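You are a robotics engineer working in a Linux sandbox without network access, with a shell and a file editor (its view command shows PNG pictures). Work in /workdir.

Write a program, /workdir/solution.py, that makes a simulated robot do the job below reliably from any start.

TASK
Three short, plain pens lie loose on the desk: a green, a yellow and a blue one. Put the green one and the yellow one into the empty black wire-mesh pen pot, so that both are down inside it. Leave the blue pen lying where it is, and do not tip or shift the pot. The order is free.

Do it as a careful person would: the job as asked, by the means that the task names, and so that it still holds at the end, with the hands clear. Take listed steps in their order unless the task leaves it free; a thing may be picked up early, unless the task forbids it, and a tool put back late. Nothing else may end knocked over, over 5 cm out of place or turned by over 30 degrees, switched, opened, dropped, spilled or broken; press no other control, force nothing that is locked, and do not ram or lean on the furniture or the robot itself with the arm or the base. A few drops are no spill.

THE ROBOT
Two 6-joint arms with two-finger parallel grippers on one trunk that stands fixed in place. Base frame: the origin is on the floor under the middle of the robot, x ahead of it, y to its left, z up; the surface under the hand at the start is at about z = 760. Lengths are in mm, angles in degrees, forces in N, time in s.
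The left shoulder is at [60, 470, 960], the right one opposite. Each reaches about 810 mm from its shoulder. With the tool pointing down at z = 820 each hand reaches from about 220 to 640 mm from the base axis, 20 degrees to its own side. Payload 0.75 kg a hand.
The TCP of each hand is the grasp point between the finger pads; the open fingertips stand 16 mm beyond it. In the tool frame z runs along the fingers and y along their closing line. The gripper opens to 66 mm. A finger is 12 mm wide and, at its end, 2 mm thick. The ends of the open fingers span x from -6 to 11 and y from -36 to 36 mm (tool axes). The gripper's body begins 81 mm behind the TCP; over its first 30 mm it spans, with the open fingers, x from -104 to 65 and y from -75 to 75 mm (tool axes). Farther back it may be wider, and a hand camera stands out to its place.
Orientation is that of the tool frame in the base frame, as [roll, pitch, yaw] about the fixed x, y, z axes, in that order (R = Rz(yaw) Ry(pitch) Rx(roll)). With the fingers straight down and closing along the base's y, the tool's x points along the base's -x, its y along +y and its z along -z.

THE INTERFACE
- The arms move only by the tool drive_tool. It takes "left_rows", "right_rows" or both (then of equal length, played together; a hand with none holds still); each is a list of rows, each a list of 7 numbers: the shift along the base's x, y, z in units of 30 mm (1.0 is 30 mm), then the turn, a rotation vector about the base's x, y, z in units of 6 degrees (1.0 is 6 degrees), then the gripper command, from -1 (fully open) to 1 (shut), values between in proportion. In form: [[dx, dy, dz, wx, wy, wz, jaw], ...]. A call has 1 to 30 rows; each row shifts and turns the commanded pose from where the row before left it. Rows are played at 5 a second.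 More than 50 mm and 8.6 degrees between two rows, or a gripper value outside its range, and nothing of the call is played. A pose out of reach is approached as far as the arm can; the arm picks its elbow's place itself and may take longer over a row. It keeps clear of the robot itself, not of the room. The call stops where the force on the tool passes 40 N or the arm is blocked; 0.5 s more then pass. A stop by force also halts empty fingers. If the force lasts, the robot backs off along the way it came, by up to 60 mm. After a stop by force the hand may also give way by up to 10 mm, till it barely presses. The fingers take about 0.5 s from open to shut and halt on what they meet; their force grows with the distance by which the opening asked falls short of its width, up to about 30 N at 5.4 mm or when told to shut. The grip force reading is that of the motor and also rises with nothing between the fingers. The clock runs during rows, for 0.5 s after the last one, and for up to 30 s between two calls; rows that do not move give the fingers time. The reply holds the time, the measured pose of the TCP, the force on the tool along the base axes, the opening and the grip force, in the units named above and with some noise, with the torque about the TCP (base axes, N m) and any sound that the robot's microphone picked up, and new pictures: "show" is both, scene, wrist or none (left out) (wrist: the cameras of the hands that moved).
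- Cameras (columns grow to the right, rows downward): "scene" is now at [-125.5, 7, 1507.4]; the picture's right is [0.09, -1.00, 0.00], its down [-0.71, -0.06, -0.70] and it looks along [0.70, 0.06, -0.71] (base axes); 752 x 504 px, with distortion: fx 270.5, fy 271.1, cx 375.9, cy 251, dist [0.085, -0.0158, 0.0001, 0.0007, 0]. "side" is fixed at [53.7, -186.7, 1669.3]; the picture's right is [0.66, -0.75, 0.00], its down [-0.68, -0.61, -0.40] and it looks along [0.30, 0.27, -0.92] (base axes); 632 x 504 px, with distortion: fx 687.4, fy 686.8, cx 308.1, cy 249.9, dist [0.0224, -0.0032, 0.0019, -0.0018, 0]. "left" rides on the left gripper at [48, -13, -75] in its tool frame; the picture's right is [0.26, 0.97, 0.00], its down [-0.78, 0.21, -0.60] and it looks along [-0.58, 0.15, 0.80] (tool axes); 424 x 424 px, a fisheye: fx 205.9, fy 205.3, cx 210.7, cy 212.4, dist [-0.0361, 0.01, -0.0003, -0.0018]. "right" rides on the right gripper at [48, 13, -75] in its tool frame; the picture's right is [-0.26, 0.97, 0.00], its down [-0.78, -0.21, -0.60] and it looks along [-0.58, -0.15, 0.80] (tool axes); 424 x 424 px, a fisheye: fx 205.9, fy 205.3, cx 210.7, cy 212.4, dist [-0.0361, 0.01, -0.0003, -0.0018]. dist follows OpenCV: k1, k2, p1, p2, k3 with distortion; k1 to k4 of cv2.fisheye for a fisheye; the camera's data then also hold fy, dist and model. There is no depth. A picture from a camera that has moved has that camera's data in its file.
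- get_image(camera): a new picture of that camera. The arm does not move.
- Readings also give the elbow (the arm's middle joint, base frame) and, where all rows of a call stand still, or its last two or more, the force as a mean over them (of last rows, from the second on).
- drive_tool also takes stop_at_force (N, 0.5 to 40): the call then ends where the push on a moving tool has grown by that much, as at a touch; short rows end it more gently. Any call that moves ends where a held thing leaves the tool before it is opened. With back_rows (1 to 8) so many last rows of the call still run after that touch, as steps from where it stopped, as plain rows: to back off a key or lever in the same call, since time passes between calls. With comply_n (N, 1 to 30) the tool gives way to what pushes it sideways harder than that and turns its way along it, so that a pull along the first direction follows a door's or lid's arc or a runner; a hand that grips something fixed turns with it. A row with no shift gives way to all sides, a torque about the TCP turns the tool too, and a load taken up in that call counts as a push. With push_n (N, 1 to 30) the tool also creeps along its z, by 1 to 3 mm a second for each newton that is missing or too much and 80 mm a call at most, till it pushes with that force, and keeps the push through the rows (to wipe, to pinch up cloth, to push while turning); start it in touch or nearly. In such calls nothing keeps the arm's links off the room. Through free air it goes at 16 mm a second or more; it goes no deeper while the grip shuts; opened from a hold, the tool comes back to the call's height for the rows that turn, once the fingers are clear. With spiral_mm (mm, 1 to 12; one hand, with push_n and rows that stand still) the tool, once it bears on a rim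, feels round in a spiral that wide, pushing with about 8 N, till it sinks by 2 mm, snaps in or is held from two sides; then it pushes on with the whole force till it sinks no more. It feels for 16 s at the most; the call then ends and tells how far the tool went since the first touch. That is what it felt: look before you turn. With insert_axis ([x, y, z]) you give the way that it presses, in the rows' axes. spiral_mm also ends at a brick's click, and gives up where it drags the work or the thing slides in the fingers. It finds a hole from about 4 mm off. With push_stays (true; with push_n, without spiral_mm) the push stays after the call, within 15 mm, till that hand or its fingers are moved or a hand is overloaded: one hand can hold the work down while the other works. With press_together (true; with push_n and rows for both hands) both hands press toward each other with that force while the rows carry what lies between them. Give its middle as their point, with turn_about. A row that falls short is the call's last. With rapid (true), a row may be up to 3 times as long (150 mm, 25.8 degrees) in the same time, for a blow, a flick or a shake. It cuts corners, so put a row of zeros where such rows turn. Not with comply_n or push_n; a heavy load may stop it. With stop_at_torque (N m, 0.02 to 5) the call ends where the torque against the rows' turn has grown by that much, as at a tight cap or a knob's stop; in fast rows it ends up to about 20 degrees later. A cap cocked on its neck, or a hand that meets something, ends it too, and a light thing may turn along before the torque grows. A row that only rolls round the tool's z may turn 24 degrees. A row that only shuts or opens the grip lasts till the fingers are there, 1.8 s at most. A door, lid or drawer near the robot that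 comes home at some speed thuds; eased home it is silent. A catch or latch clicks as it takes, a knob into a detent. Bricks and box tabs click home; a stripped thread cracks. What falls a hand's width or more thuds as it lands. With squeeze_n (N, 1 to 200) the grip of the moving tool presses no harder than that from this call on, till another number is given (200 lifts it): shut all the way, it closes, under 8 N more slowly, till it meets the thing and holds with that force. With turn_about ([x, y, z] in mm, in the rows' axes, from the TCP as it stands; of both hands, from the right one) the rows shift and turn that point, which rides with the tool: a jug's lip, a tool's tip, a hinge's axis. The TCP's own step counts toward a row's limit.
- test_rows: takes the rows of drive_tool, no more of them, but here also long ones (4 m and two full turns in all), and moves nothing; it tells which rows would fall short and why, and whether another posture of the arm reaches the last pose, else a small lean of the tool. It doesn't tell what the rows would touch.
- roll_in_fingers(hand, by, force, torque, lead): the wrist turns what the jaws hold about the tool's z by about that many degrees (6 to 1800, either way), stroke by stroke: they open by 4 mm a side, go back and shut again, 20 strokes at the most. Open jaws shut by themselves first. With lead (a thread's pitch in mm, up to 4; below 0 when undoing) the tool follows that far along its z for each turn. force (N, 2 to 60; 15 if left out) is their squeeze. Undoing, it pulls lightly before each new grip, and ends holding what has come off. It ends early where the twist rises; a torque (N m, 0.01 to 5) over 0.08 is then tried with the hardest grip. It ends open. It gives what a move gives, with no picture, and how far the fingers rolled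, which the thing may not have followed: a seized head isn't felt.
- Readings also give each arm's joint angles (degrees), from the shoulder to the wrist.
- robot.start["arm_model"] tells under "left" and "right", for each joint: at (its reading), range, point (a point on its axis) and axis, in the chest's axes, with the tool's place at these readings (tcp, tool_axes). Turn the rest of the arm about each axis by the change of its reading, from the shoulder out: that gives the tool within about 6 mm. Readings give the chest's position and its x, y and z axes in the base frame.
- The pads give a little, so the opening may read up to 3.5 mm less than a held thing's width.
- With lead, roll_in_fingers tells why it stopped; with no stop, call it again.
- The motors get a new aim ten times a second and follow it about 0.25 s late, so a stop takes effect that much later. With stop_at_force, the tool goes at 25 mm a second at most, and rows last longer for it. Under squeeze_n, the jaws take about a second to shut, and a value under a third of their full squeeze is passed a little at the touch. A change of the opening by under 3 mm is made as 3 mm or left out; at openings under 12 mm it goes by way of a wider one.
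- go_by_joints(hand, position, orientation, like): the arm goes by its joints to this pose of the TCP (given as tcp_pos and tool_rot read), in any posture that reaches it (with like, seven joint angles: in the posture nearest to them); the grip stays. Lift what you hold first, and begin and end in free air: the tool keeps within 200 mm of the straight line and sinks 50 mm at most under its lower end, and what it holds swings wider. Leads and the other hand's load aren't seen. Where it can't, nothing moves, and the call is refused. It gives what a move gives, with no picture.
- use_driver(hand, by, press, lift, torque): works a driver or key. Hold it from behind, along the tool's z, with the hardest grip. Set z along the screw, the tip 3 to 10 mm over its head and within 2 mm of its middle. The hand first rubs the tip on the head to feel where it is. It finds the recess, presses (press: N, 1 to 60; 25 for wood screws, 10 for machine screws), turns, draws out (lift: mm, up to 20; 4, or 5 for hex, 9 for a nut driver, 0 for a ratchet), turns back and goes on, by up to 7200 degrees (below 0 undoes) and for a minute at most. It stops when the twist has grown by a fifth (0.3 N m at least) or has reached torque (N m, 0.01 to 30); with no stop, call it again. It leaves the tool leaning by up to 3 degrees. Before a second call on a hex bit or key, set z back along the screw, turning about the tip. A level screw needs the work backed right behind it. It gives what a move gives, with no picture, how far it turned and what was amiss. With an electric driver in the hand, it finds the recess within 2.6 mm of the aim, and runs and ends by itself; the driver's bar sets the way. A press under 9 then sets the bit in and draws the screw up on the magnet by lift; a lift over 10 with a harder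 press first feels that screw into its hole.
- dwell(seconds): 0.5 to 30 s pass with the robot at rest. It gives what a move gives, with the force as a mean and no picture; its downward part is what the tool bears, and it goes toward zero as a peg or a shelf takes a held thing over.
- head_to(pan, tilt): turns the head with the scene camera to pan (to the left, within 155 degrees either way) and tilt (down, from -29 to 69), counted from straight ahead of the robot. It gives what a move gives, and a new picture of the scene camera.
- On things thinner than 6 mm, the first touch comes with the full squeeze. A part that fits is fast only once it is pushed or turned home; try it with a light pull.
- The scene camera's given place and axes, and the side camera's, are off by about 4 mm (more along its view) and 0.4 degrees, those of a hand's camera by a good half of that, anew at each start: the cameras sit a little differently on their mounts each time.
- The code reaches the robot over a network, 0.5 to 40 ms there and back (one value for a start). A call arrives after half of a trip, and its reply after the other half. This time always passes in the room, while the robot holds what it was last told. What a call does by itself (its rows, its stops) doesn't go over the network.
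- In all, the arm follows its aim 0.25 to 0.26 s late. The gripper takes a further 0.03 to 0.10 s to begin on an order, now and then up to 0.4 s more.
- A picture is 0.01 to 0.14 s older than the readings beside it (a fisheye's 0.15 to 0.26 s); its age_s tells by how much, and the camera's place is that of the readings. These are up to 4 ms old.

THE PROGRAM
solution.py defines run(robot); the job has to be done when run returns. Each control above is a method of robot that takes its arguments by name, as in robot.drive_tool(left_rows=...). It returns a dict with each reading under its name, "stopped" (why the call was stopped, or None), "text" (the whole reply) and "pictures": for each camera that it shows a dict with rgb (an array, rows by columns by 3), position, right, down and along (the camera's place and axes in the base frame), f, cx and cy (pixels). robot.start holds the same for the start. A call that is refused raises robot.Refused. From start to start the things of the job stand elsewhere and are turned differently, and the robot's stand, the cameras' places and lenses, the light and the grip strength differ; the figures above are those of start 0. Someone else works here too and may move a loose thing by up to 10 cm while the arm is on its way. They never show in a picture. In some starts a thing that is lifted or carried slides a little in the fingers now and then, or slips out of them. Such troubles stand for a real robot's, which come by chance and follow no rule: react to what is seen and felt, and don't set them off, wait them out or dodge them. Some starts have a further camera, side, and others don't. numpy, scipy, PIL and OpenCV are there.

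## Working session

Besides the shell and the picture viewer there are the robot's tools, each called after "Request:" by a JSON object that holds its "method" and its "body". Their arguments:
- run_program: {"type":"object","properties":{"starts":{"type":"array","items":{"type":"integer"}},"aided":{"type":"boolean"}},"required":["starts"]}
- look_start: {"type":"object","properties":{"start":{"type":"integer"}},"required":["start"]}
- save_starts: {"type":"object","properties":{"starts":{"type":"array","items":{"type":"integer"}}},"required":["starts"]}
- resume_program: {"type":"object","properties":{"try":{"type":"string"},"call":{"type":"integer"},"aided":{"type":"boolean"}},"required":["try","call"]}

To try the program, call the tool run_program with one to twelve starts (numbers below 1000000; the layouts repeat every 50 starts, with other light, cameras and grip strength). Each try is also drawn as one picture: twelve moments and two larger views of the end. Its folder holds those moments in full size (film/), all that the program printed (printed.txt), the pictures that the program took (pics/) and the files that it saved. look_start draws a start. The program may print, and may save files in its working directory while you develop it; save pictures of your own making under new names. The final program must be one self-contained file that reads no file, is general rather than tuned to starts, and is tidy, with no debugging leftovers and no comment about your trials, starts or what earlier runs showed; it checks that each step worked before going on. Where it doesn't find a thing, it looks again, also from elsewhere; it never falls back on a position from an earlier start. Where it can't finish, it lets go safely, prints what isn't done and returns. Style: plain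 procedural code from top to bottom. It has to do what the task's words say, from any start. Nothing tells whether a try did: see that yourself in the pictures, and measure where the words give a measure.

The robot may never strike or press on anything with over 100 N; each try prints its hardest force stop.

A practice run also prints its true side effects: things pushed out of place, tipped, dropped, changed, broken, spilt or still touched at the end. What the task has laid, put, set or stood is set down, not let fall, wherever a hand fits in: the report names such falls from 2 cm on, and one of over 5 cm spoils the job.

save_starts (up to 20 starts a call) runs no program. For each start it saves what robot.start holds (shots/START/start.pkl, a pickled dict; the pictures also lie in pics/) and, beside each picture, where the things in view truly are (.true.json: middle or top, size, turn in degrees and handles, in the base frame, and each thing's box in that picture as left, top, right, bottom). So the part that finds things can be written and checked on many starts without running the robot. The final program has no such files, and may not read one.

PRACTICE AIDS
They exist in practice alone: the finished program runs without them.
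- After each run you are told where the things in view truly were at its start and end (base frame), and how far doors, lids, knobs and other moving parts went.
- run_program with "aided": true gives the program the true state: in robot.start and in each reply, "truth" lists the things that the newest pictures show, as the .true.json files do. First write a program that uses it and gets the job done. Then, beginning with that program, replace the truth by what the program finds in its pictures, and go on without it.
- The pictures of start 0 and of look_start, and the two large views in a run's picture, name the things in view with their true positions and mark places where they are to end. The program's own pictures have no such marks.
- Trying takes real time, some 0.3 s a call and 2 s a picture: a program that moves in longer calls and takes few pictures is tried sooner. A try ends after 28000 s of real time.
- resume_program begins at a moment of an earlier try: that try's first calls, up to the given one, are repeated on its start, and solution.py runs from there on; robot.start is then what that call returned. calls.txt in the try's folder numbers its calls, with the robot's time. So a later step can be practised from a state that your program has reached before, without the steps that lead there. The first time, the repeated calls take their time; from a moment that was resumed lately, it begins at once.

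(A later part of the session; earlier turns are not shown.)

View /workdir/dev/last_035.png

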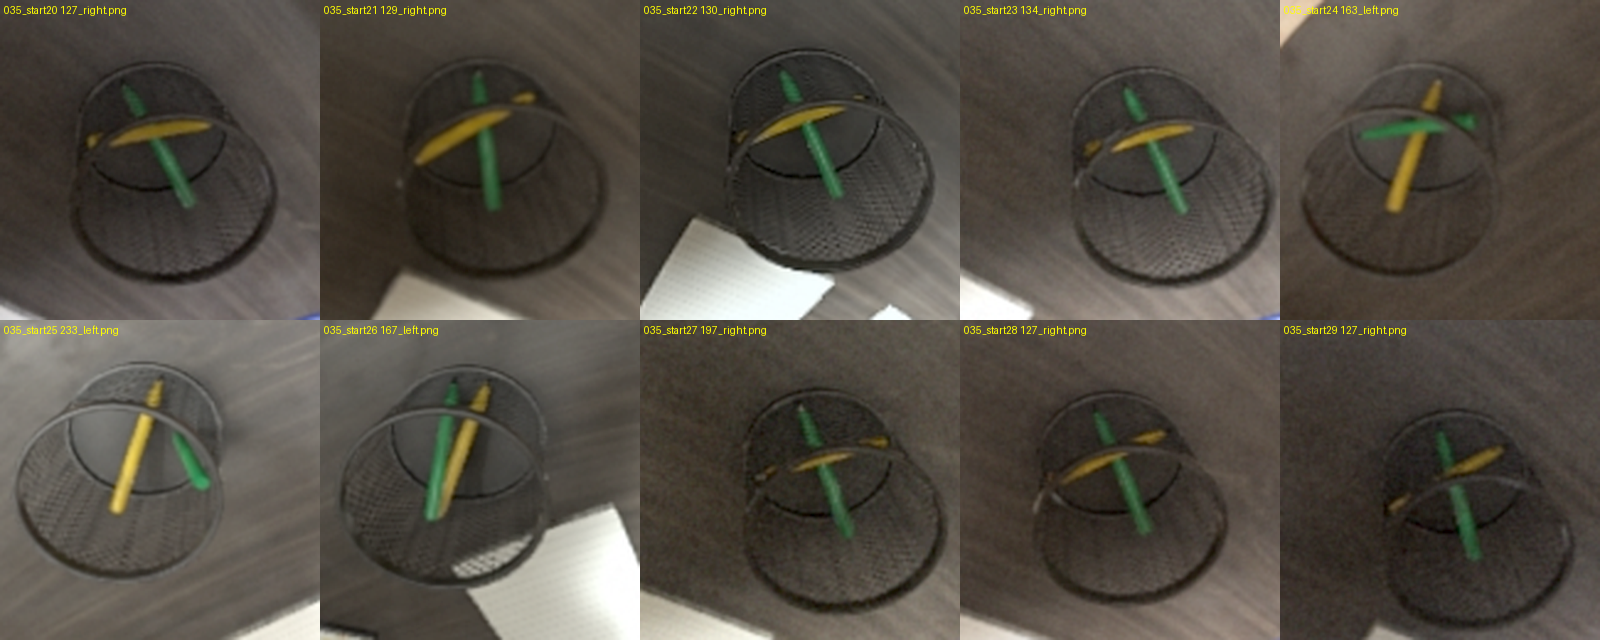

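Request:
{"method": "run_program", "body": {"starts": [30,31,32,33,34,35,36,37,38,39]}}

```text
start 30: the program ran to its end; ended at 195 s after 107 calls; force stops 0; side effects: none; picture: runs/036_start30/film.png
truly, at the start (base frame, mm): green mini pen middle [400.0, -120.0, 763.0], turned -70.0 degrees; pen pot middle [433.0, 30.0, 809.0], turned -151.0 degrees; yellow mini pen middle [400.0, 120.0, 763.0], turned -110.0 degrees; blue mini pen middle [400.0, 220.0, 763.0], turned -110.0 degrees; cream note card middle [540.0, 190.0, 761.0], turned -90.0 degrees; paste brush middle [323.0, 400.0, 765.0], turned -90.0 degrees; ink pad lid middle [534.0, 380.0, 775.0], turned to -0.0 degrees (shut 0.0, open 178.0); ink pad middle [534.0, 380.0, 767.0], turned -90.0 degrees; paper flower middle [590.0, 285.0, 760.0], turned -80.0 degrees; order pad middle [585.0, 40.0, 764.0], turned -86.0 degrees; green note card middle [640.0, 190.0, 761.0], turned -90.0 degrees; floral pocket mirror middle [541.0, -145.0, 765.0], turned -130.0 degrees; rubber stamp middle [550.0, 490.0, 799.0], turned -90.0 degrees; pink card offcut middle [660.0, 365.0, 760.0], turned -82.0 degrees; grey floral bag clip lever middle [570.0, -232.0, 781.0], turned to -0.0 degrees (shut 0.0, open 20.0); grey floral bag clip middle [572.0, -230.0, 775.0], turned -55.0 degrees
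truly, at the end (base frame, mm): green mini pen middle [433.0, 29.0, 784.0], turned -16.0 degrees; pen pot middle [433.0, 30.0, 809.0], turned -151.0 degrees; yellow mini pen middle [426.0, 24.0, 786.0], turned 28.0 degrees; paste brush middle [323.0, 400.0, 765.0], turned -90.0 degrees; blue mini pen middle [400.0, 220.0, 763.0], turned -110.0 degrees; ink pad lid middle [534.0, 380.0, 775.0], turned to -0.0 degrees (shut 0.0, open 178.0); ink pad middle [534.0, 380.0, 767.0], turned -90.0 degrees; long marker cap middle [571.0, -368.0, 775.0], turned 83.0 degrees; lemon print bag clip lever middle [577.0, -268.0, 781.0], turned to -0.0 degrees (shut 0.0, open 20.0); grey floral bag clip lever middle [570.0, -232.0, 781.0], turned to -0.0 degrees (shut 0.0, open 20.0); lemon print bag clip middle [580.0, -267.0, 775.0], turned -69.0 degrees; grey floral bag clip middle [572.0, -230.0, 775.0], turned -55.0 degrees; rubber stamp middle [550.0, 490.0, 799.0], turned -90.0 degrees; cream note card middle [540.0, 190.0, 761.0], turned -90.0 degrees; lilac crystal pen middle [605.0, -352.0, 774.0], turned 85.0 degrees; paper flower middle [590.0, 285.0, 760.0], turned -80.0 degrees
truly, parts that move: ink pad lid turns from 0 (shut) to 178 (open) degrees: -0 at the start, -0 to -0 on the way, -0 at the end; grey floral bag clip lever turns from 0 (shut) to 20 (open) degrees: -0 at the start, -0 to -0 on the way, -0 at the end; lemon print bag clip lever turns from 0 (shut) to 20 (open) degrees: -0 at the start, -0 to -0 on the way, -0 at the end
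Done: the green and the yellow pen are in the pot.

start 31: the program ran to its end; ended at 191 s after 107 calls; force stops 0; side effects: none; picture: runs/036_start31/film.png
truly, at the start (base frame, mm): green mini pen middle [400.0, -120.0, 763.0], turned -70.0 degrees; pen pot middle [388.0, -24.0, 809.0], turned 34.0 degrees; yellow mini pen middle [400.0, 120.0, 763.0], turned -110.0 degrees; blue mini pen middle [400.0, 220.0, 763.0], turned -110.0 degrees; floral pocket mirror middle [541.0, -145.0, 765.0], turned -130.0 degrees; cream note card middle [540.0, 190.0, 761.0], turned -90.0 degrees; grey floral bag clip lever middle [570.0, -232.0, 781.0], turned to -0.0 degrees (shut 0.0, open 20.0); grey floral bag clip middle [572.0, -230.0, 775.0], turned -55.0 degrees; lemon print bag clip lever middle [577.0, -268.0, 781.0], turned to -0.0 degrees (shut 0.0, open 20.0); order pad middle [585.0, 40.0, 764.0], turned -86.0 degrees; lemon print bag clip middle [580.0, -267.0, 775.0], turned -69.0 degrees; paste brush middle [323.0, 400.0, 765.0], turned -90.0 degrees; pink flower magnet middle [638.0, -202.0, 783.0], turned -90.0 degrees; yellow flower magnet middle [636.0, -226.0, 783.0], turned -90.0 degrees; paper flower middle [590.0, 285.0, 760.0], turned -80.0 degrees; green note card middle [640.0, 190.0, 761.0], turned -90.0 degrees
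truly, at the end (base frame, mm): green mini pen middle [388.0, -24.0, 783.0], turned 143.0 degrees; pen pot middle [388.0, -24.0, 809.0], turned 34.0 degrees; yellow mini pen middle [382.0, -30.0, 786.0], turned 134.0 degrees; paste brush middle [323.0, 400.0, 765.0], turned -90.0 degrees; blue mini pen middle [400.0, 220.0, 763.0], turned -110.0 degrees; ink pad lid middle [534.0, 380.0, 775.0], turned to -0.0 degrees (shut 0.0, open 178.0); ink pad middle [534.0, 380.0, 767.0], turned -90.0 degrees; long marker cap middle [571.0, -368.0, 775.0], turned 83.0 degrees; lemon print bag clip lever middle [577.0, -268.0, 781.0], turned to -0.0 degrees (shut 0.0, open 20.0); grey floral bag clip lever middle [570.0, -232.0, 781.0], turned to -0.0 degrees (shut 0.0, open 20.0); lemon print bag clip middle [580.0, -267.0, 775.0], turned -69.0 degrees; grey floral bag clip middle [572.0, -230.0, 775.0], turned -55.0 degrees; rubber stamp middle [550.0, 490.0, 799.0], turned -90.0 degrees; lilac crystal pen middle [605.0, -352.0, 774.0], turned 85.0 degrees; cream note card middle [540.0, 190.0, 761.0], turned -90.0 degrees; white pencil middle [625.0, -363.0, 774.0], turned 83.0 degrees
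truly, parts that move: grey floral bag clip lever turns from 0 (shut) to 20 (open) degrees: -0 at the start, -0 to -0 on the way, -0 at the end; lemon print bag clip lever turns from 0 (shut) to 20 (open) degrees: -0 at the start, -0 to -0 on the way, -0 at the end; ink pad lid turns from 0 (shut) to 178 (open) degrees: -0 at the start, -0 to -0 on the way, -0 at the end; top left drawer cabinet drawer slides from 0 (shut) to 315 (open) mm: 0 at the start, 0 to 0 on the way, 0 at the end
Done: the green and the yellow pen are in the pot.

start 32: the program ran to its end; ended at 254 s after 140 calls; force stops 0; side effects: none; picture: runs/036_start32/film.png
truly, at the start (base frame, mm): green mini pen middle [450.0, -120.0, 763.0], turned -70.0 degrees; pen pot middle [463.0, -58.0, 809.0], turned -179.0 degrees; yellow mini pen middle [450.0, 120.0, 763.0], turned -110.0 degrees; blue mini pen middle [450.0, 220.0, 763.0], turned -110.0 degrees; paste brush middle [373.0, 400.0, 765.0], turned -90.0 degrees; cream note card middle [590.0, 190.0, 761.0], turned -90.0 degrees; floral pocket mirror middle [591.0, -145.0, 765.0], turned -130.0 degrees; lemon print bag clip lever middle [627.0, -268.0, 781.0], turned to -0.0 degrees (shut 0.0, open 20.0); order pad middle [635.0, 40.0, 764.0], turned -86.0 degrees; ink pad lid middle [584.0, 380.0, 775.0], turned to -0.0 degrees (shut 0.0, open 178.0); paper flower middle [640.0, 285.0, 760.0], turned -80.0 degrees; ink pad middle [584.0, 380.0, 767.0], turned -90.0 degrees
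truly, at the end (base frame, mm): green mini pen middle [469.0, -65.0, 786.0], turned 150.0 degrees; pen pot middle [463.0, -58.0, 809.0], turned -179.0 degrees; yellow mini pen middle [464.0, -58.0, 783.0], turned 69.0 degrees; paste brush middle [373.0, 400.0, 765.0], turned -90.0 degrees; blue mini pen middle [450.0, 220.0, 763.0], turned -110.0 degrees; ink pad lid middle [584.0, 380.0, 775.0], turned to -0.0 degrees (shut 0.0, open 178.0); ink pad middle [584.0, 380.0, 767.0], turned -90.0 degrees; long marker cap middle [621.0, -368.0, 775.0], turned 83.0 degrees; rubber stamp middle [600.0, 490.0, 799.0], turned -90.0 degrees; cream note card middle [590.0, 190.0, 761.0], turned -90.0 degrees; lemon print bag clip lever middle [627.0, -268.0, 781.0], turned to -0.0 degrees (shut 0.0, open 20.0); grey floral bag clip lever middle [620.0, -232.0, 781.0], turned to -0.0 degrees (shut 0.0, open 20.0); paper flower middle [640.0, 285.0, 760.0], turned -80.0 degrees; floral pocket mirror middle [591.0, -145.0, 765.0], turned -130.0 degrees; lilac crystal pen middle [655.0, -352.0, 774.0], turned 85.0 degrees; teal highlighter middle [679.0, -320.0, 776.0], turned 82.0 degrees
truly, parts that move: lemon print bag clip lever turns from 0 (shut) to 20 (open) degrees: -0 at the start, -0 to -0 on the way, -0 at the end; ink pad lid turns from 0 (shut) to 178 (open) degrees: -0 at the start, -0 to -0 on the way, -0 at the end; correction tape supply reel turns from 0 (shut) to 360 (open) degrees: -0 at the start, -0 to -0 on the way, -0 at the end; grey floral bag clip lever turns from 0 (shut) to 20 (open) degrees: -0 at the start, -0 to -0 on the way, -0 at the end; top left drawer cabinet drawer slides from 0 (shut) to 315 (open) mm: 0 at the start, 0 to 0 on the way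, 0 at the end; blue pocket notebook cover turns from 0 (shut) to 175 (open) degrees: -0 at the start, -0 to -0 on the way, -0 at the end
Looking again: the right arm stopped: stopped in row 5 (right hand): the held thing left the tool; the commanded pose is now the measured one.
Done: the green and the yellow pen are in the pot.

start 33: the program ran to its end; ended at 194 s after 107 calls; force stops 0; side effects: none; picture: runs/036_start33/film.png
truly, at the start (base frame, mm): green mini pen middle [400.0, -120.0, 763.0], turned -70.0 degrees; pen pot middle [436.0, -30.0, 809.0], turned -161.0 degrees; yellow mini pen middle [400.0, 120.0, 763.0], turned -110.0 degrees; blue mini pen middle [400.0, 220.0, 763.0], turned -110.0 degrees; floral pocket mirror middle [541.0, -145.0, 765.0], turned -130.0 degrees; grey floral bag clip lever middle [570.0, -232.0, 781.0], turned to -0.0 degrees (shut 0.0, open 20.0); lemon print bag clip lever middle [577.0, -268.0, 781.0], turned to -0.0 degrees (shut 0.0, open 20.0); lemon print bag clip middle [580.0, -267.0, 775.0], turned -69.0 degrees; cream note card middle [540.0, 190.0, 761.0], turned -90.0 degrees; long marker cap middle [571.0, -368.0, 775.0], turned 83.0 degrees; paste brush middle [323.0, 400.0, 765.0], turned -90.0 degrees; floral click pen middle [616.0, -306.0, 774.0], turned 85.0 degrees; teal highlighter middle [629.0, -320.0, 776.0], turned 82.0 degrees; correction tape supply reel middle [641.0, -284.0, 775.0], turned to -0.0 degrees (shut 0.0, open 360.0); mint sticky note pad middle [654.0, -217.0, 774.0], turned -85.0 degrees; lilac crystal pen middle [605.0, -352.0, 774.0], turned 85.0 degrees
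truly, at the end (base frame, mm): green mini pen middle [436.0, -30.0, 783.0], turned 151.0 degrees; pen pot middle [436.0, -30.0, 809.0], turned -161.0 degrees; yellow mini pen middle [445.0, -52.0, 803.0], turned 13.0 degrees; paste brush middle [323.0, 400.0, 765.0], turned -90.0 degrees; blue mini pen middle [400.0, 220.0, 763.0], turned -110.0 degrees; ink pad lid middle [534.0, 380.0, 775.0], turned to -0.0 degrees (shut 0.0, open 178.0); ink pad middle [534.0, 380.0, 767.0], turned -90.0 degrees; long marker cap middle [571.0, -368.0, 775.0], turned 83.0 degrees; lemon print bag clip lever middle [577.0, -268.0, 781.0], turned to -0.0 degrees (shut 0.0, open 20.0); grey floral bag clip lever middle [570.0, -232.0, 781.0], turned to -0.0 degrees (shut 0.0, open 20.0); rubber stamp middle [550.0, 490.0, 799.0], turned -90.0 degrees; lilac crystal pen middle [605.0, -352.0, 774.0], turned 85.0 degrees; cream note card middle [540.0, 190.0, 761.0], turned -90.0 degrees; floral pocket mirror middle [541.0, -145.0, 765.0], turned -130.0 degrees; teal highlighter middle [629.0, -320.0, 776.0], turned 82.0 degrees; white pencil middle [625.0, -363.0, 774.0], turned 83.0 degrees
truly, parts that move: grey floral bag clip lever turns from 0 (shut) to 20 (open) degrees: -0 at the start, -0 to -0 on the way, -0 at the end; lemon print bag clip lever turns from 0 (shut) to 20 (open) degrees: -0 at the start, -0 to -0 on the way, -0 at the end; correction tape supply reel turns from 0 (shut) to 360 (open) degrees: -0 at the start, -0 to -0 on the way, -0 at the end; ink pad lid turns from 0 (shut) to 178 (open) degrees: -0 at the start, -0 to -0 on the way, -0 at the end; blue pocket notebook cover turns from 0 (shut) to 175 (open) degrees: -0 at the start, -0 to -0 on the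 way, -0 at the end
Done: the green and the yellow pen are in the pot.

start 34: the program ran to its end; ended at 189 s after 104 calls; force stops 0; side effects: none; picture: runs/036_start34/film.png
truly, at the start (base frame, mm): green mini pen middle [400.0, -70.0, 763.0], turned -70.0 degrees; pen pot middle [428.0, 82.0, 809.0], turned 9.0 degrees; yellow mini pen middle [400.0, 170.0, 763.0], turned -110.0 degrees; blue mini pen middle [400.0, 270.0, 763.0], turned -110.0 degrees; cream note card middle [540.0, 240.0, 761.0], turned -90.0 degrees; floral pocket mirror middle [541.0, -95.0, 765.0], turned -130.0 degrees; order pad middle [585.0, 90.0, 764.0], turned -86.0 degrees; paste brush middle [323.0, 450.0, 765.0], turned -90.0 degrees; grey floral bag clip lever middle [570.0, -182.0, 781.0], turned to -0.0 degrees (shut 0.0, open 20.0); grey floral bag clip middle [572.0, -180.0, 775.0], turned -55.0 degrees; lemon print bag clip lever middle [577.0, -218.0, 781.0], turned to -0.0 degrees (shut 0.0, open 20.0); paper flower middle [590.0, 335.0, 760.0], turned -80.0 degrees; lemon print bag clip middle [580.0, -217.0, 775.0], turned -69.0 degrees; green note card middle [640.0, 240.0, 761.0], turned -90.0 degrees; ink pad lid middle [534.0, 430.0, 775.0], turned to -0.0 degrees (shut 0.0, open 178.0); ink pad middle [534.0, 430.0, 767.0], turned -90.0 degrees
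truly, at the end (base frame, mm): green mini pen middle [430.0, 78.0, 785.0], turned 103.0 degrees; pen pot middle [428.0, 82.0, 809.0], turned 9.0 degrees; yellow mini pen middle [431.0, 87.0, 785.0], turned 67.0 degrees; blue mini pen middle [400.0, 270.0, 763.0], turned -110.0 degrees; paste brush middle [323.0, 450.0, 765.0], turned -90.0 degrees; ink pad lid middle [534.0, 430.0, 775.0], turned to -0.0 degrees (shut 0.0, open 178.0); ink pad middle [534.0, 430.0, 767.0], turned -90.0 degrees; long marker cap middle [571.0, -318.0, 775.0], turned 83.0 degrees; cream note card middle [540.0, 240.0, 761.0], turned -90.0 degrees; lemon print bag clip lever middle [577.0, -218.0, 781.0], turned to -0.0 degrees (shut 0.0, open 20.0); lemon print bag clip middle [580.0, -217.0, 775.0], turned -69.0 degrees; paper flower middle [590.0, 335.0, 760.0], turned -80.0 degrees; grey floral bag clip lever middle [570.0, -182.0, 781.0], turned to -0.0 degrees (shut 0.0, open 20.0); lilac crystal pen middle [605.0, -302.0, 774.0], turned 85.0 degrees; grey floral bag clip middle [572.0, -180.0, 775.0], turned -55.0 degrees; white pencil middle [625.0, -313.0, 774.0], turned 83.0 degrees
truly, parts that move: grey floral bag clip lever turns from 0 (shut) to 20 (open) degrees: -0 at the start, -0 to -0 on the way, -0 at the end; lemon print bag clip lever turns from 0 (shut) to 20 (open) degrees: -0 at the start, -0 to -0 on the way, -0 at the end; ink pad lid turns from 0 (shut) to 178 (open) degrees: -0 at the start, -0 to -0 on the way, -0 at the end
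Done: the green and the yellow pen are in the pot.

start 35: the program ran to its end; ended at 188 s after 103 calls; force stops 0; side effects: none; picture: runs/036_start35/film.png
truly, at the start (base frame, mm): green mini pen middle [450.0, -170.0, 763.0], turned -70.0 degrees; pen pot middle [379.0, -58.0, 809.0], turned 58.0 degrees; yellow mini pen middle [450.0, 70.0, 763.0], turned -110.0 degrees; blue mini pen middle [450.0, 170.0, 763.0], turned -110.0 degrees; floral pocket mirror middle [591.0, -195.0, 765.0], turned -130.0 degrees; grey floral bag clip lever middle [620.0, -282.0, 781.0], turned to -0.0 degrees (shut 0.0, open 20.0); grey floral bag clip middle [622.0, -280.0, 775.0], turned -55.0 degrees; paste brush middle [373.0, 350.0, 765.0], turned -90.0 degrees; lemon print bag clip lever middle [627.0, -318.0, 781.0], turned to -0.0 degrees (shut 0.0, open 20.0); lemon print bag clip middle [630.0, -317.0, 775.0], turned -69.0 degrees; order pad middle [635.0, -10.0, 764.0], turned -86.0 degrees
truly, at the end (base frame, mm): green mini pen middle [379.0, -58.0, 783.0], turned 145.0 degrees; pen pot middle [379.0, -58.0, 809.0], turned 58.0 degrees; yellow mini pen middle [372.0, -64.0, 786.0], turned 34.0 degrees; paste brush middle [373.0, 350.0, 765.0], turned -90.0 degrees; blue mini pen middle [450.0, 170.0, 763.0], turned -110.0 degrees; ink pad lid middle [584.0, 330.0, 775.0], turned to -0.0 degrees (shut 0.0, open 178.0); ink pad middle [584.0, 330.0, 767.0], turned -90.0 degrees; grey floral bag clip lever middle [620.0, -282.0, 781.0], turned to -0.0 degrees (shut 0.0, open 20.0); lemon print bag clip lever middle [627.0, -318.0, 781.0], turned to -0.0 degrees (shut 0.0, open 20.0); grey floral bag clip middle [622.0,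 -280.0, 775.0], turned -55.0 degrees; lemon print bag clip middle [630.0, -317.0, 775.0], turned -69.0 degrees; floral pocket mirror middle [591.0, -195.0, 765.0], turned -130.0 degrees; long marker cap middle [621.0, -418.0, 775.0], turned 83.0 degrees; rubber stamp middle [600.0, 440.0, 799.0], turned -90.0 degrees; lilac crystal pen middle [655.0, -402.0, 774.0], turned 85.0 degrees; teal highlighter middle [679.0, -370.0, 776.0], turned 82.0 degrees
truly, parts that move: grey floral bag clip lever turns from 0 (shut) to 20 (open) degrees: -0 at the start, -0 to -0 on the way, -0 at the end; lemon print bag clip lever turns from 0 (shut) to 20 (open) degrees: -0 at the start, -0 to -0 on the way, -0 at the end; ink pad lid turns from 0 (shut) to 178 (open) degrees: -0 at the start, -0 to -0 on the way, -0 at the end; top left drawer cabinet drawer slides from 0 (shut) to 315 (open) mm: 0 at the start, 0 to 0 on the way, 0 at the end
Done: the green and the yellow pen are in the pot.

start 36: the program ran to its end; ended at 192 s after 104 calls; force stops 0; side effects: none; picture: runs/036_start36/film.png
truly, at the start (base frame, mm): green mini pen middle [400.0, -120.0, 763.0], turned -70.0 degrees; pen pot middle [394.0, 20.0, 809.0], turned 108.0 degrees; yellow mini pen middle [400.0, 120.0, 763.0], turned -110.0 degrees; floral pocket mirror middle [541.0, -145.0, 765.0], turned -130.0 degrees; grey floral bag clip lever middle [569.0, -232.0, 781.0], turned to -0.0 degrees (shut 0.0, open 20.0); grey floral bag clip middle [571.0, -230.0, 775.0], turned -55.0 degrees; blue mini pen middle [400.0, 220.0, 763.0], turned -110.0 degrees; lemon print bag clip lever middle [577.0, -268.0, 781.0], turned to -0.0 degrees (shut 0.0, open 20.0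); lemon print bag clip middle [580.0, -267.0, 775.0], turned -69.0 degrees; order pad middle [585.0, 40.0, 764.0], turned -86.0 degrees; pink flower magnet middle [638.0, -202.0, 783.0], turned -90.0 degrees; yellow flower magnet middle [636.0, -226.0, 783.0], turned -90.0 degrees; mint sticky note pad middle [654.0, -217.0, 774.0], turned -85.0 degrees; flower charm middle [668.0, -223.0, 785.0], turned -90.0 degrees; floral click pen middle [616.0, -306.0, 774.0], turned 85.0 degrees; long marker cap middle [571.0, -368.0, 775.0], turned 83.0 degrees
truly, at the end (base frame, mm): green mini pen middle [396.0, 16.0, 785.0], turned -117.0 degrees; pen pot middle [394.0, 20.0, 809.0], turned 108.0 degrees; yellow mini pen middle [387.0, 15.0, 787.0], turned 96.0 degrees; paste brush middle [323.0, 400.0, 765.0], turned -90.0 degrees; blue mini pen middle [400.0, 220.0, 763.0], turned -110.0 degrees; ink pad lid middle [534.0, 380.0, 775.0], turned to -0.0 degrees (shut 0.0, open 178.0); ink pad middle [534.0, 380.0, 767.0], turned -90.0 degrees; long marker cap middle [571.0, -368.0, 775.0], turned 83.0 degrees; lemon print bag clip lever middle [577.0, -268.0, 781.0], turned to -0.0 degrees (shut 0.0, open 20.0); grey floral bag clip lever middle [569.0, -232.0, 781.0], turned to -0.0 degrees (shut 0.0, open 20.0); lemon print bag clip middle [580.0, -267.0, 775.0], turned -69.0 degrees; grey floral bag clip middle [571.0, -230.0, 775.0], turned -55.0 degrees; cream note card middle [540.0, 190.0, 761.0], turned -90.0 degrees; lilac crystal pen middle [605.0, -352.0, 774.0], turned 85.0 degrees; rubber stamp middle [550.0, 490.0, 799.0], turned -90.0 degrees; floral pocket mirror middle [541.0, -145.0, 765.0], turned -130.0 degrees
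truly, parts that move: grey floral bag clip lever turns from 0 (shut) to 20 (open) degrees: -0 at the start, -0 to -0 on the way, -0 at the end; lemon print bag clip lever turns from 0 (shut) to 20 (open) degrees: -0 at the start, -0 to -0 on the way, -0 at the end; ink pad lid turns from 0 (shut) to 178 (open) degrees: -0 at the start, -0 to -0 on the way, -0 at the end
Done: the green and the yellow pen are in the pot.

start 37: the program ran to its end; ended at 195 s after 105 calls; force stops 0; side effects: none; picture: runs/036_start37/film.png
truly, at the start (base frame, mm): green mini pen middle [400.0, -120.0, 763.0], turned -70.0 degrees; pen pot middle [435.0, -9.0, 809.0], turned 178.0 degrees; yellow mini pen middle [400.0, 120.0, 763.0], turned -110.0 degrees; blue mini pen middle [400.0, 220.0, 763.0], turned -110.0 degrees; cream note card middle [540.0, 190.0, 761.0], turned -90.0 degrees; paste brush middle [323.0, 400.0, 765.0], turned -90.0 degrees; order pad middle [585.0, 40.0, 764.0], turned -86.0 degrees; ink pad lid middle [534.0, 380.0, 775.0], turned to -0.0 degrees (shut 0.0, open 178.0); paper flower middle [590.0, 285.0, 760.0], turned -80.0 degrees; ink pad middle [534.0, 380.0, 767.0], turned -90.0 degrees; floral pocket mirror middle [541.0, -145.0, 765.0], turned -130.0 degrees; green note card middle [640.0, 190.0, 761.0], turned -90.0 degrees; grey floral bag clip lever middle [570.0, -232.0, 781.0], turned to -0.0 degrees (shut 0.0, open 20.0)
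truly, at the end (base frame, mm): green mini pen middle [435.0, -10.0, 783.0], turned 144.0 degrees; pen pot middle [435.0, -9.0, 809.0], turned 178.0 degrees; yellow mini pen middle [428.0, -15.0, 786.0], turned 33.0 degrees; paste brush middle [323.0, 400.0, 765.0], turned -90.0 degrees; blue mini pen middle [400.0, 220.0, 763.0], turned -110.0 degrees; ink pad lid middle [534.0, 380.0, 775.0], turned to -0.0 degrees (shut 0.0, open 178.0); ink pad middle [534.0, 380.0, 767.0], turned -90.0 degrees; long marker cap middle [571.0, -368.0, 775.0], turned 83.0 degrees; lemon print bag clip lever middle [577.0, -268.0, 781.0], turned to -0.0 degrees (shut 0.0, open 20.0); grey floral bag clip lever middle [570.0, -232.0, 781.0], turned to -0.0 degrees (shut 0.0, open 20.0); lemon print bag clip middle [580.0, -267.0, 775.0], turned -69.0 degrees; grey floral bag clip middle [572.0, -230.0, 775.0], turned -55.0 degrees; rubber stamp middle [550.0, 490.0, 799.0], turned -90.0 degrees; cream note card middle [540.0, 190.0, 761.0], turned -90.0 degrees; lilac crystal pen middle [605.0, -352.0, 774.0], turned 85.0 degrees; paper flower middle [590.0, 285.0, 760.0], turned -80.0 degrees
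truly, parts that move: ink pad lid turns from 0 (shut) to 178 (open) degrees: -0 at the start, -0 to -0 on the way, -0 at the end; grey floral bag clip lever turns from 0 (shut) to 20 (open) degrees: -0 at the start, -0 to -0 on the way, -0 at the end; lemon print bag clip lever turns from 0 (shut) to 20 (open) degrees: -0 at the start, -0 to -0 on the way, -0 at the end
Done: the green and the yellow pen are in the pot.

start 38: the program ran to its end; ended at 195 s after 107 calls; force stops 0; side effects: none; picture: runs/036_start38/film.png
truly, at the start (base frame, mm): green mini pen middle [450.0, -170.0, 763.0], turned -70.0 degrees; pen pot middle [364.0, -67.0, 809.0], turned -100.0 degrees; yellow mini pen middle [450.0, 70.0, 763.0], turned -110.0 degrees; blue mini pen middle [450.0, 170.0, 763.0], turned -110.0 degrees; floral pocket mirror middle [591.0, -195.0, 765.0], turned -130.0 degrees; grey floral bag clip lever middle [620.0, -282.0, 781.0], turned to -0.0 degrees (shut 0.0, open 20.0); lemon print bag clip lever middle [627.0, -318.0, 781.0], turned to -0.0 degrees (shut 0.0, open 20.0); paste brush middle [373.0, 350.0, 765.0], turned -90.0 degrees; long marker cap middle [621.0, -418.0, 775.0], turned 83.0 degrees; yellow flower magnet middle [686.0, -276.0, 783.0], turned -90.0 degrees; cream note card middle [590.0, 140.0, 761.0], turned -90.0 degrees
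truly, at the end (base frame, mm): green mini pen middle [363.0, -67.0, 783.0], turned 137.0 degrees; pen pot middle [364.0, -67.0, 809.0], turned -100.0 degrees; yellow mini pen middle [356.0, -74.0, 787.0], turned 40.0 degrees; paste brush middle [373.0, 350.0, 765.0], turned -90.0 degrees; blue mini pen middle [450.0, 170.0, 763.0], turned -110.0 degrees; ink pad lid middle [584.0, 330.0, 775.0], turned to -0.0 degrees (shut 0.0, open 178.0); ink pad middle [584.0, 330.0, 767.0], turned -90.0 degrees; rubber stamp middle [600.0, 440.0, 799.0], turned -90.0 degrees; lemon print bag clip lever middle [627.0, -318.0, 781.0], turned to -0.0 degrees (shut 0.0, open 20.0); floral pocket mirror middle [591.0, -195.0, 765.0], turned -130.0 degrees; long marker cap middle [621.0, -418.0, 775.0], turned 83.0 degrees; lilac crystal pen middle [655.0, -402.0, 774.0], turned 85.0 degrees; cream note card middle [590.0, 140.0, 761.0], turned -90.0 degrees; teal highlighter middle [679.0, -370.0, 776.0], turned 82.0 degrees; floral click pen middle [666.0, -356.0, 774.0], turned 85.0 degrees; paper flower middle [640.0, 235.0, 760.0], turned -80.0 degrees
truly, parts that move: grey floral bag clip lever turns from 0 (shut) to 20 (open) degrees: -0 at the start, -0 to -0 on the way, -0 at the end; lemon print bag clip lever turns from 0 (shut) to 20 (open) degrees: -0 at the start, -0 to -0 on the way, -0 at the end; ink pad lid turns from 0 (shut) to 178 (open) degrees: -0 at the start, -0 to -0 on the way, -0 at the end; correction tape supply reel turns from 0 (shut) to 360 (open) degrees: -0 at the start, -0 to -0 on the way, -0 at the end; top left drawer cabinet drawer slides from 0 (shut) to 315 (open) mm: 0 at the start, 0 to 0 on the way, 0 at the end
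Done: the green and the yellow pen are in the pot.

start 39: the program ran to its end; ended at 247 s after 132 calls; force stops 0; side effects: none; picture: runs/036_start39/film.png
truly, at the start (base frame, mm): green mini pen middle [450.0, -170.0, 763.0], turned -70.0 degrees; pen pot middle [366.0, -94.0, 809.0], turned -19.0 degrees; yellow mini pen middle [450.0, 70.0, 763.0], turned -110.0 degrees; blue mini pen middle [450.0, 170.0, 763.0], turned -110.0 degrees; paste brush middle [373.0, 350.0, 765.0], turned -90.0 degrees; cream note card middle [590.0, 140.0, 761.0], turned -90.0 degrees; order pad middle [635.0, -10.0, 764.0], turned -86.0 degrees; floral pocket mirror middle [591.0, -195.0, 765.0], turned -130.0 degrees; grey floral bag clip lever middle [620.0, -282.0, 781.0], turned to -0.0 degrees (shut 0.0, open 20.0); ink pad lid middle [584.0, 330.0, 775.0], turned to -0.0 degrees (shut 0.0, open 178.0); lemon print bag clip lever middle [627.0, -318.0, 781.0], turned to -0.0 degrees (shut 0.0, open 20.0); paper flower middle [640.0, 235.0, 760.0], turned -80.0 degrees; ink pad middle [584.0, 330.0, 767.0], turned -90.0 degrees
truly, at the end (base frame, mm): green mini pen middle [367.0, -95.0, 785.0], turned 134.0 degrees; pen pot middle [366.0, -94.0, 809.0], turned -19.0 degrees; yellow mini pen middle [378.0, -118.0, 804.0], turned 5.0 degrees; paste brush middle [373.0, 350.0, 765.0], turned -90.0 degrees; blue mini pen middle [450.0, 170.0, 763.0], turned -110.0 degrees; ink pad lid middle [584.0, 330.0, 775.0], turned to -0.0 degrees (shut 0.0, open 178.0); ink pad middle [584.0, 330.0, 767.0], turned -90.0 degrees; rubber stamp middle [600.0, 440.0, 799.0], turned -90.0 degrees; lemon print bag clip lever middle [627.0, -318.0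, 781.0], turned to -0.0 degrees (shut 0.0, open 20.0); long marker cap middle [621.0, -418.0, 775.0], turned 83.0 degrees; floral pocket mirror middle [591.0, -195.0, 765.0], turned -130.0 degrees; cream note card middle [590.0, 140.0, 761.0], turned -90.0 degrees; paper flower middle [640.0, 235.0, 760.0], turned -80.0 degrees; lilac crystal pen middle [655.0, -402.0, 774.0], turned 85.0 degrees; teal highlighter middle [679.0, -370.0, 776.0], turned 82.0 degrees; floral click pen middle [666.0, -356.0, 774.0], turned 85.0 degrees
truly, parts that move: grey floral bag clip lever turns from 0 (shut) to 20 (open) degrees: -0 at the start, -0 to -0 on the way, -0 at the end; ink pad lid turns from 0 (shut) to 178 (open) degrees: -0 at the start, -0 to -0 on the way, -0 at the end; lemon print bag clip lever turns from 0 (shut) to 20 (open) degrees: -0 at the start, -0 to -0 on the way, -0 at the end; correction tape supply reel turns from 0 (shut) to 360 (open) degrees: -0 at the start, -0 to -0 on the way, -0 at the end; top left drawer cabinet drawer slides from 0 (shut) to 315 (open) mm: 0 at the start, 0 to 0 on the way, 0 at the end; second left drawer cabinet drawer slides from 0 (shut) to 315 (open) mm: 0 at the start, 0 to 0 on the way, 0 at the end
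Done: the green and the yellow pen are in the pot.
```

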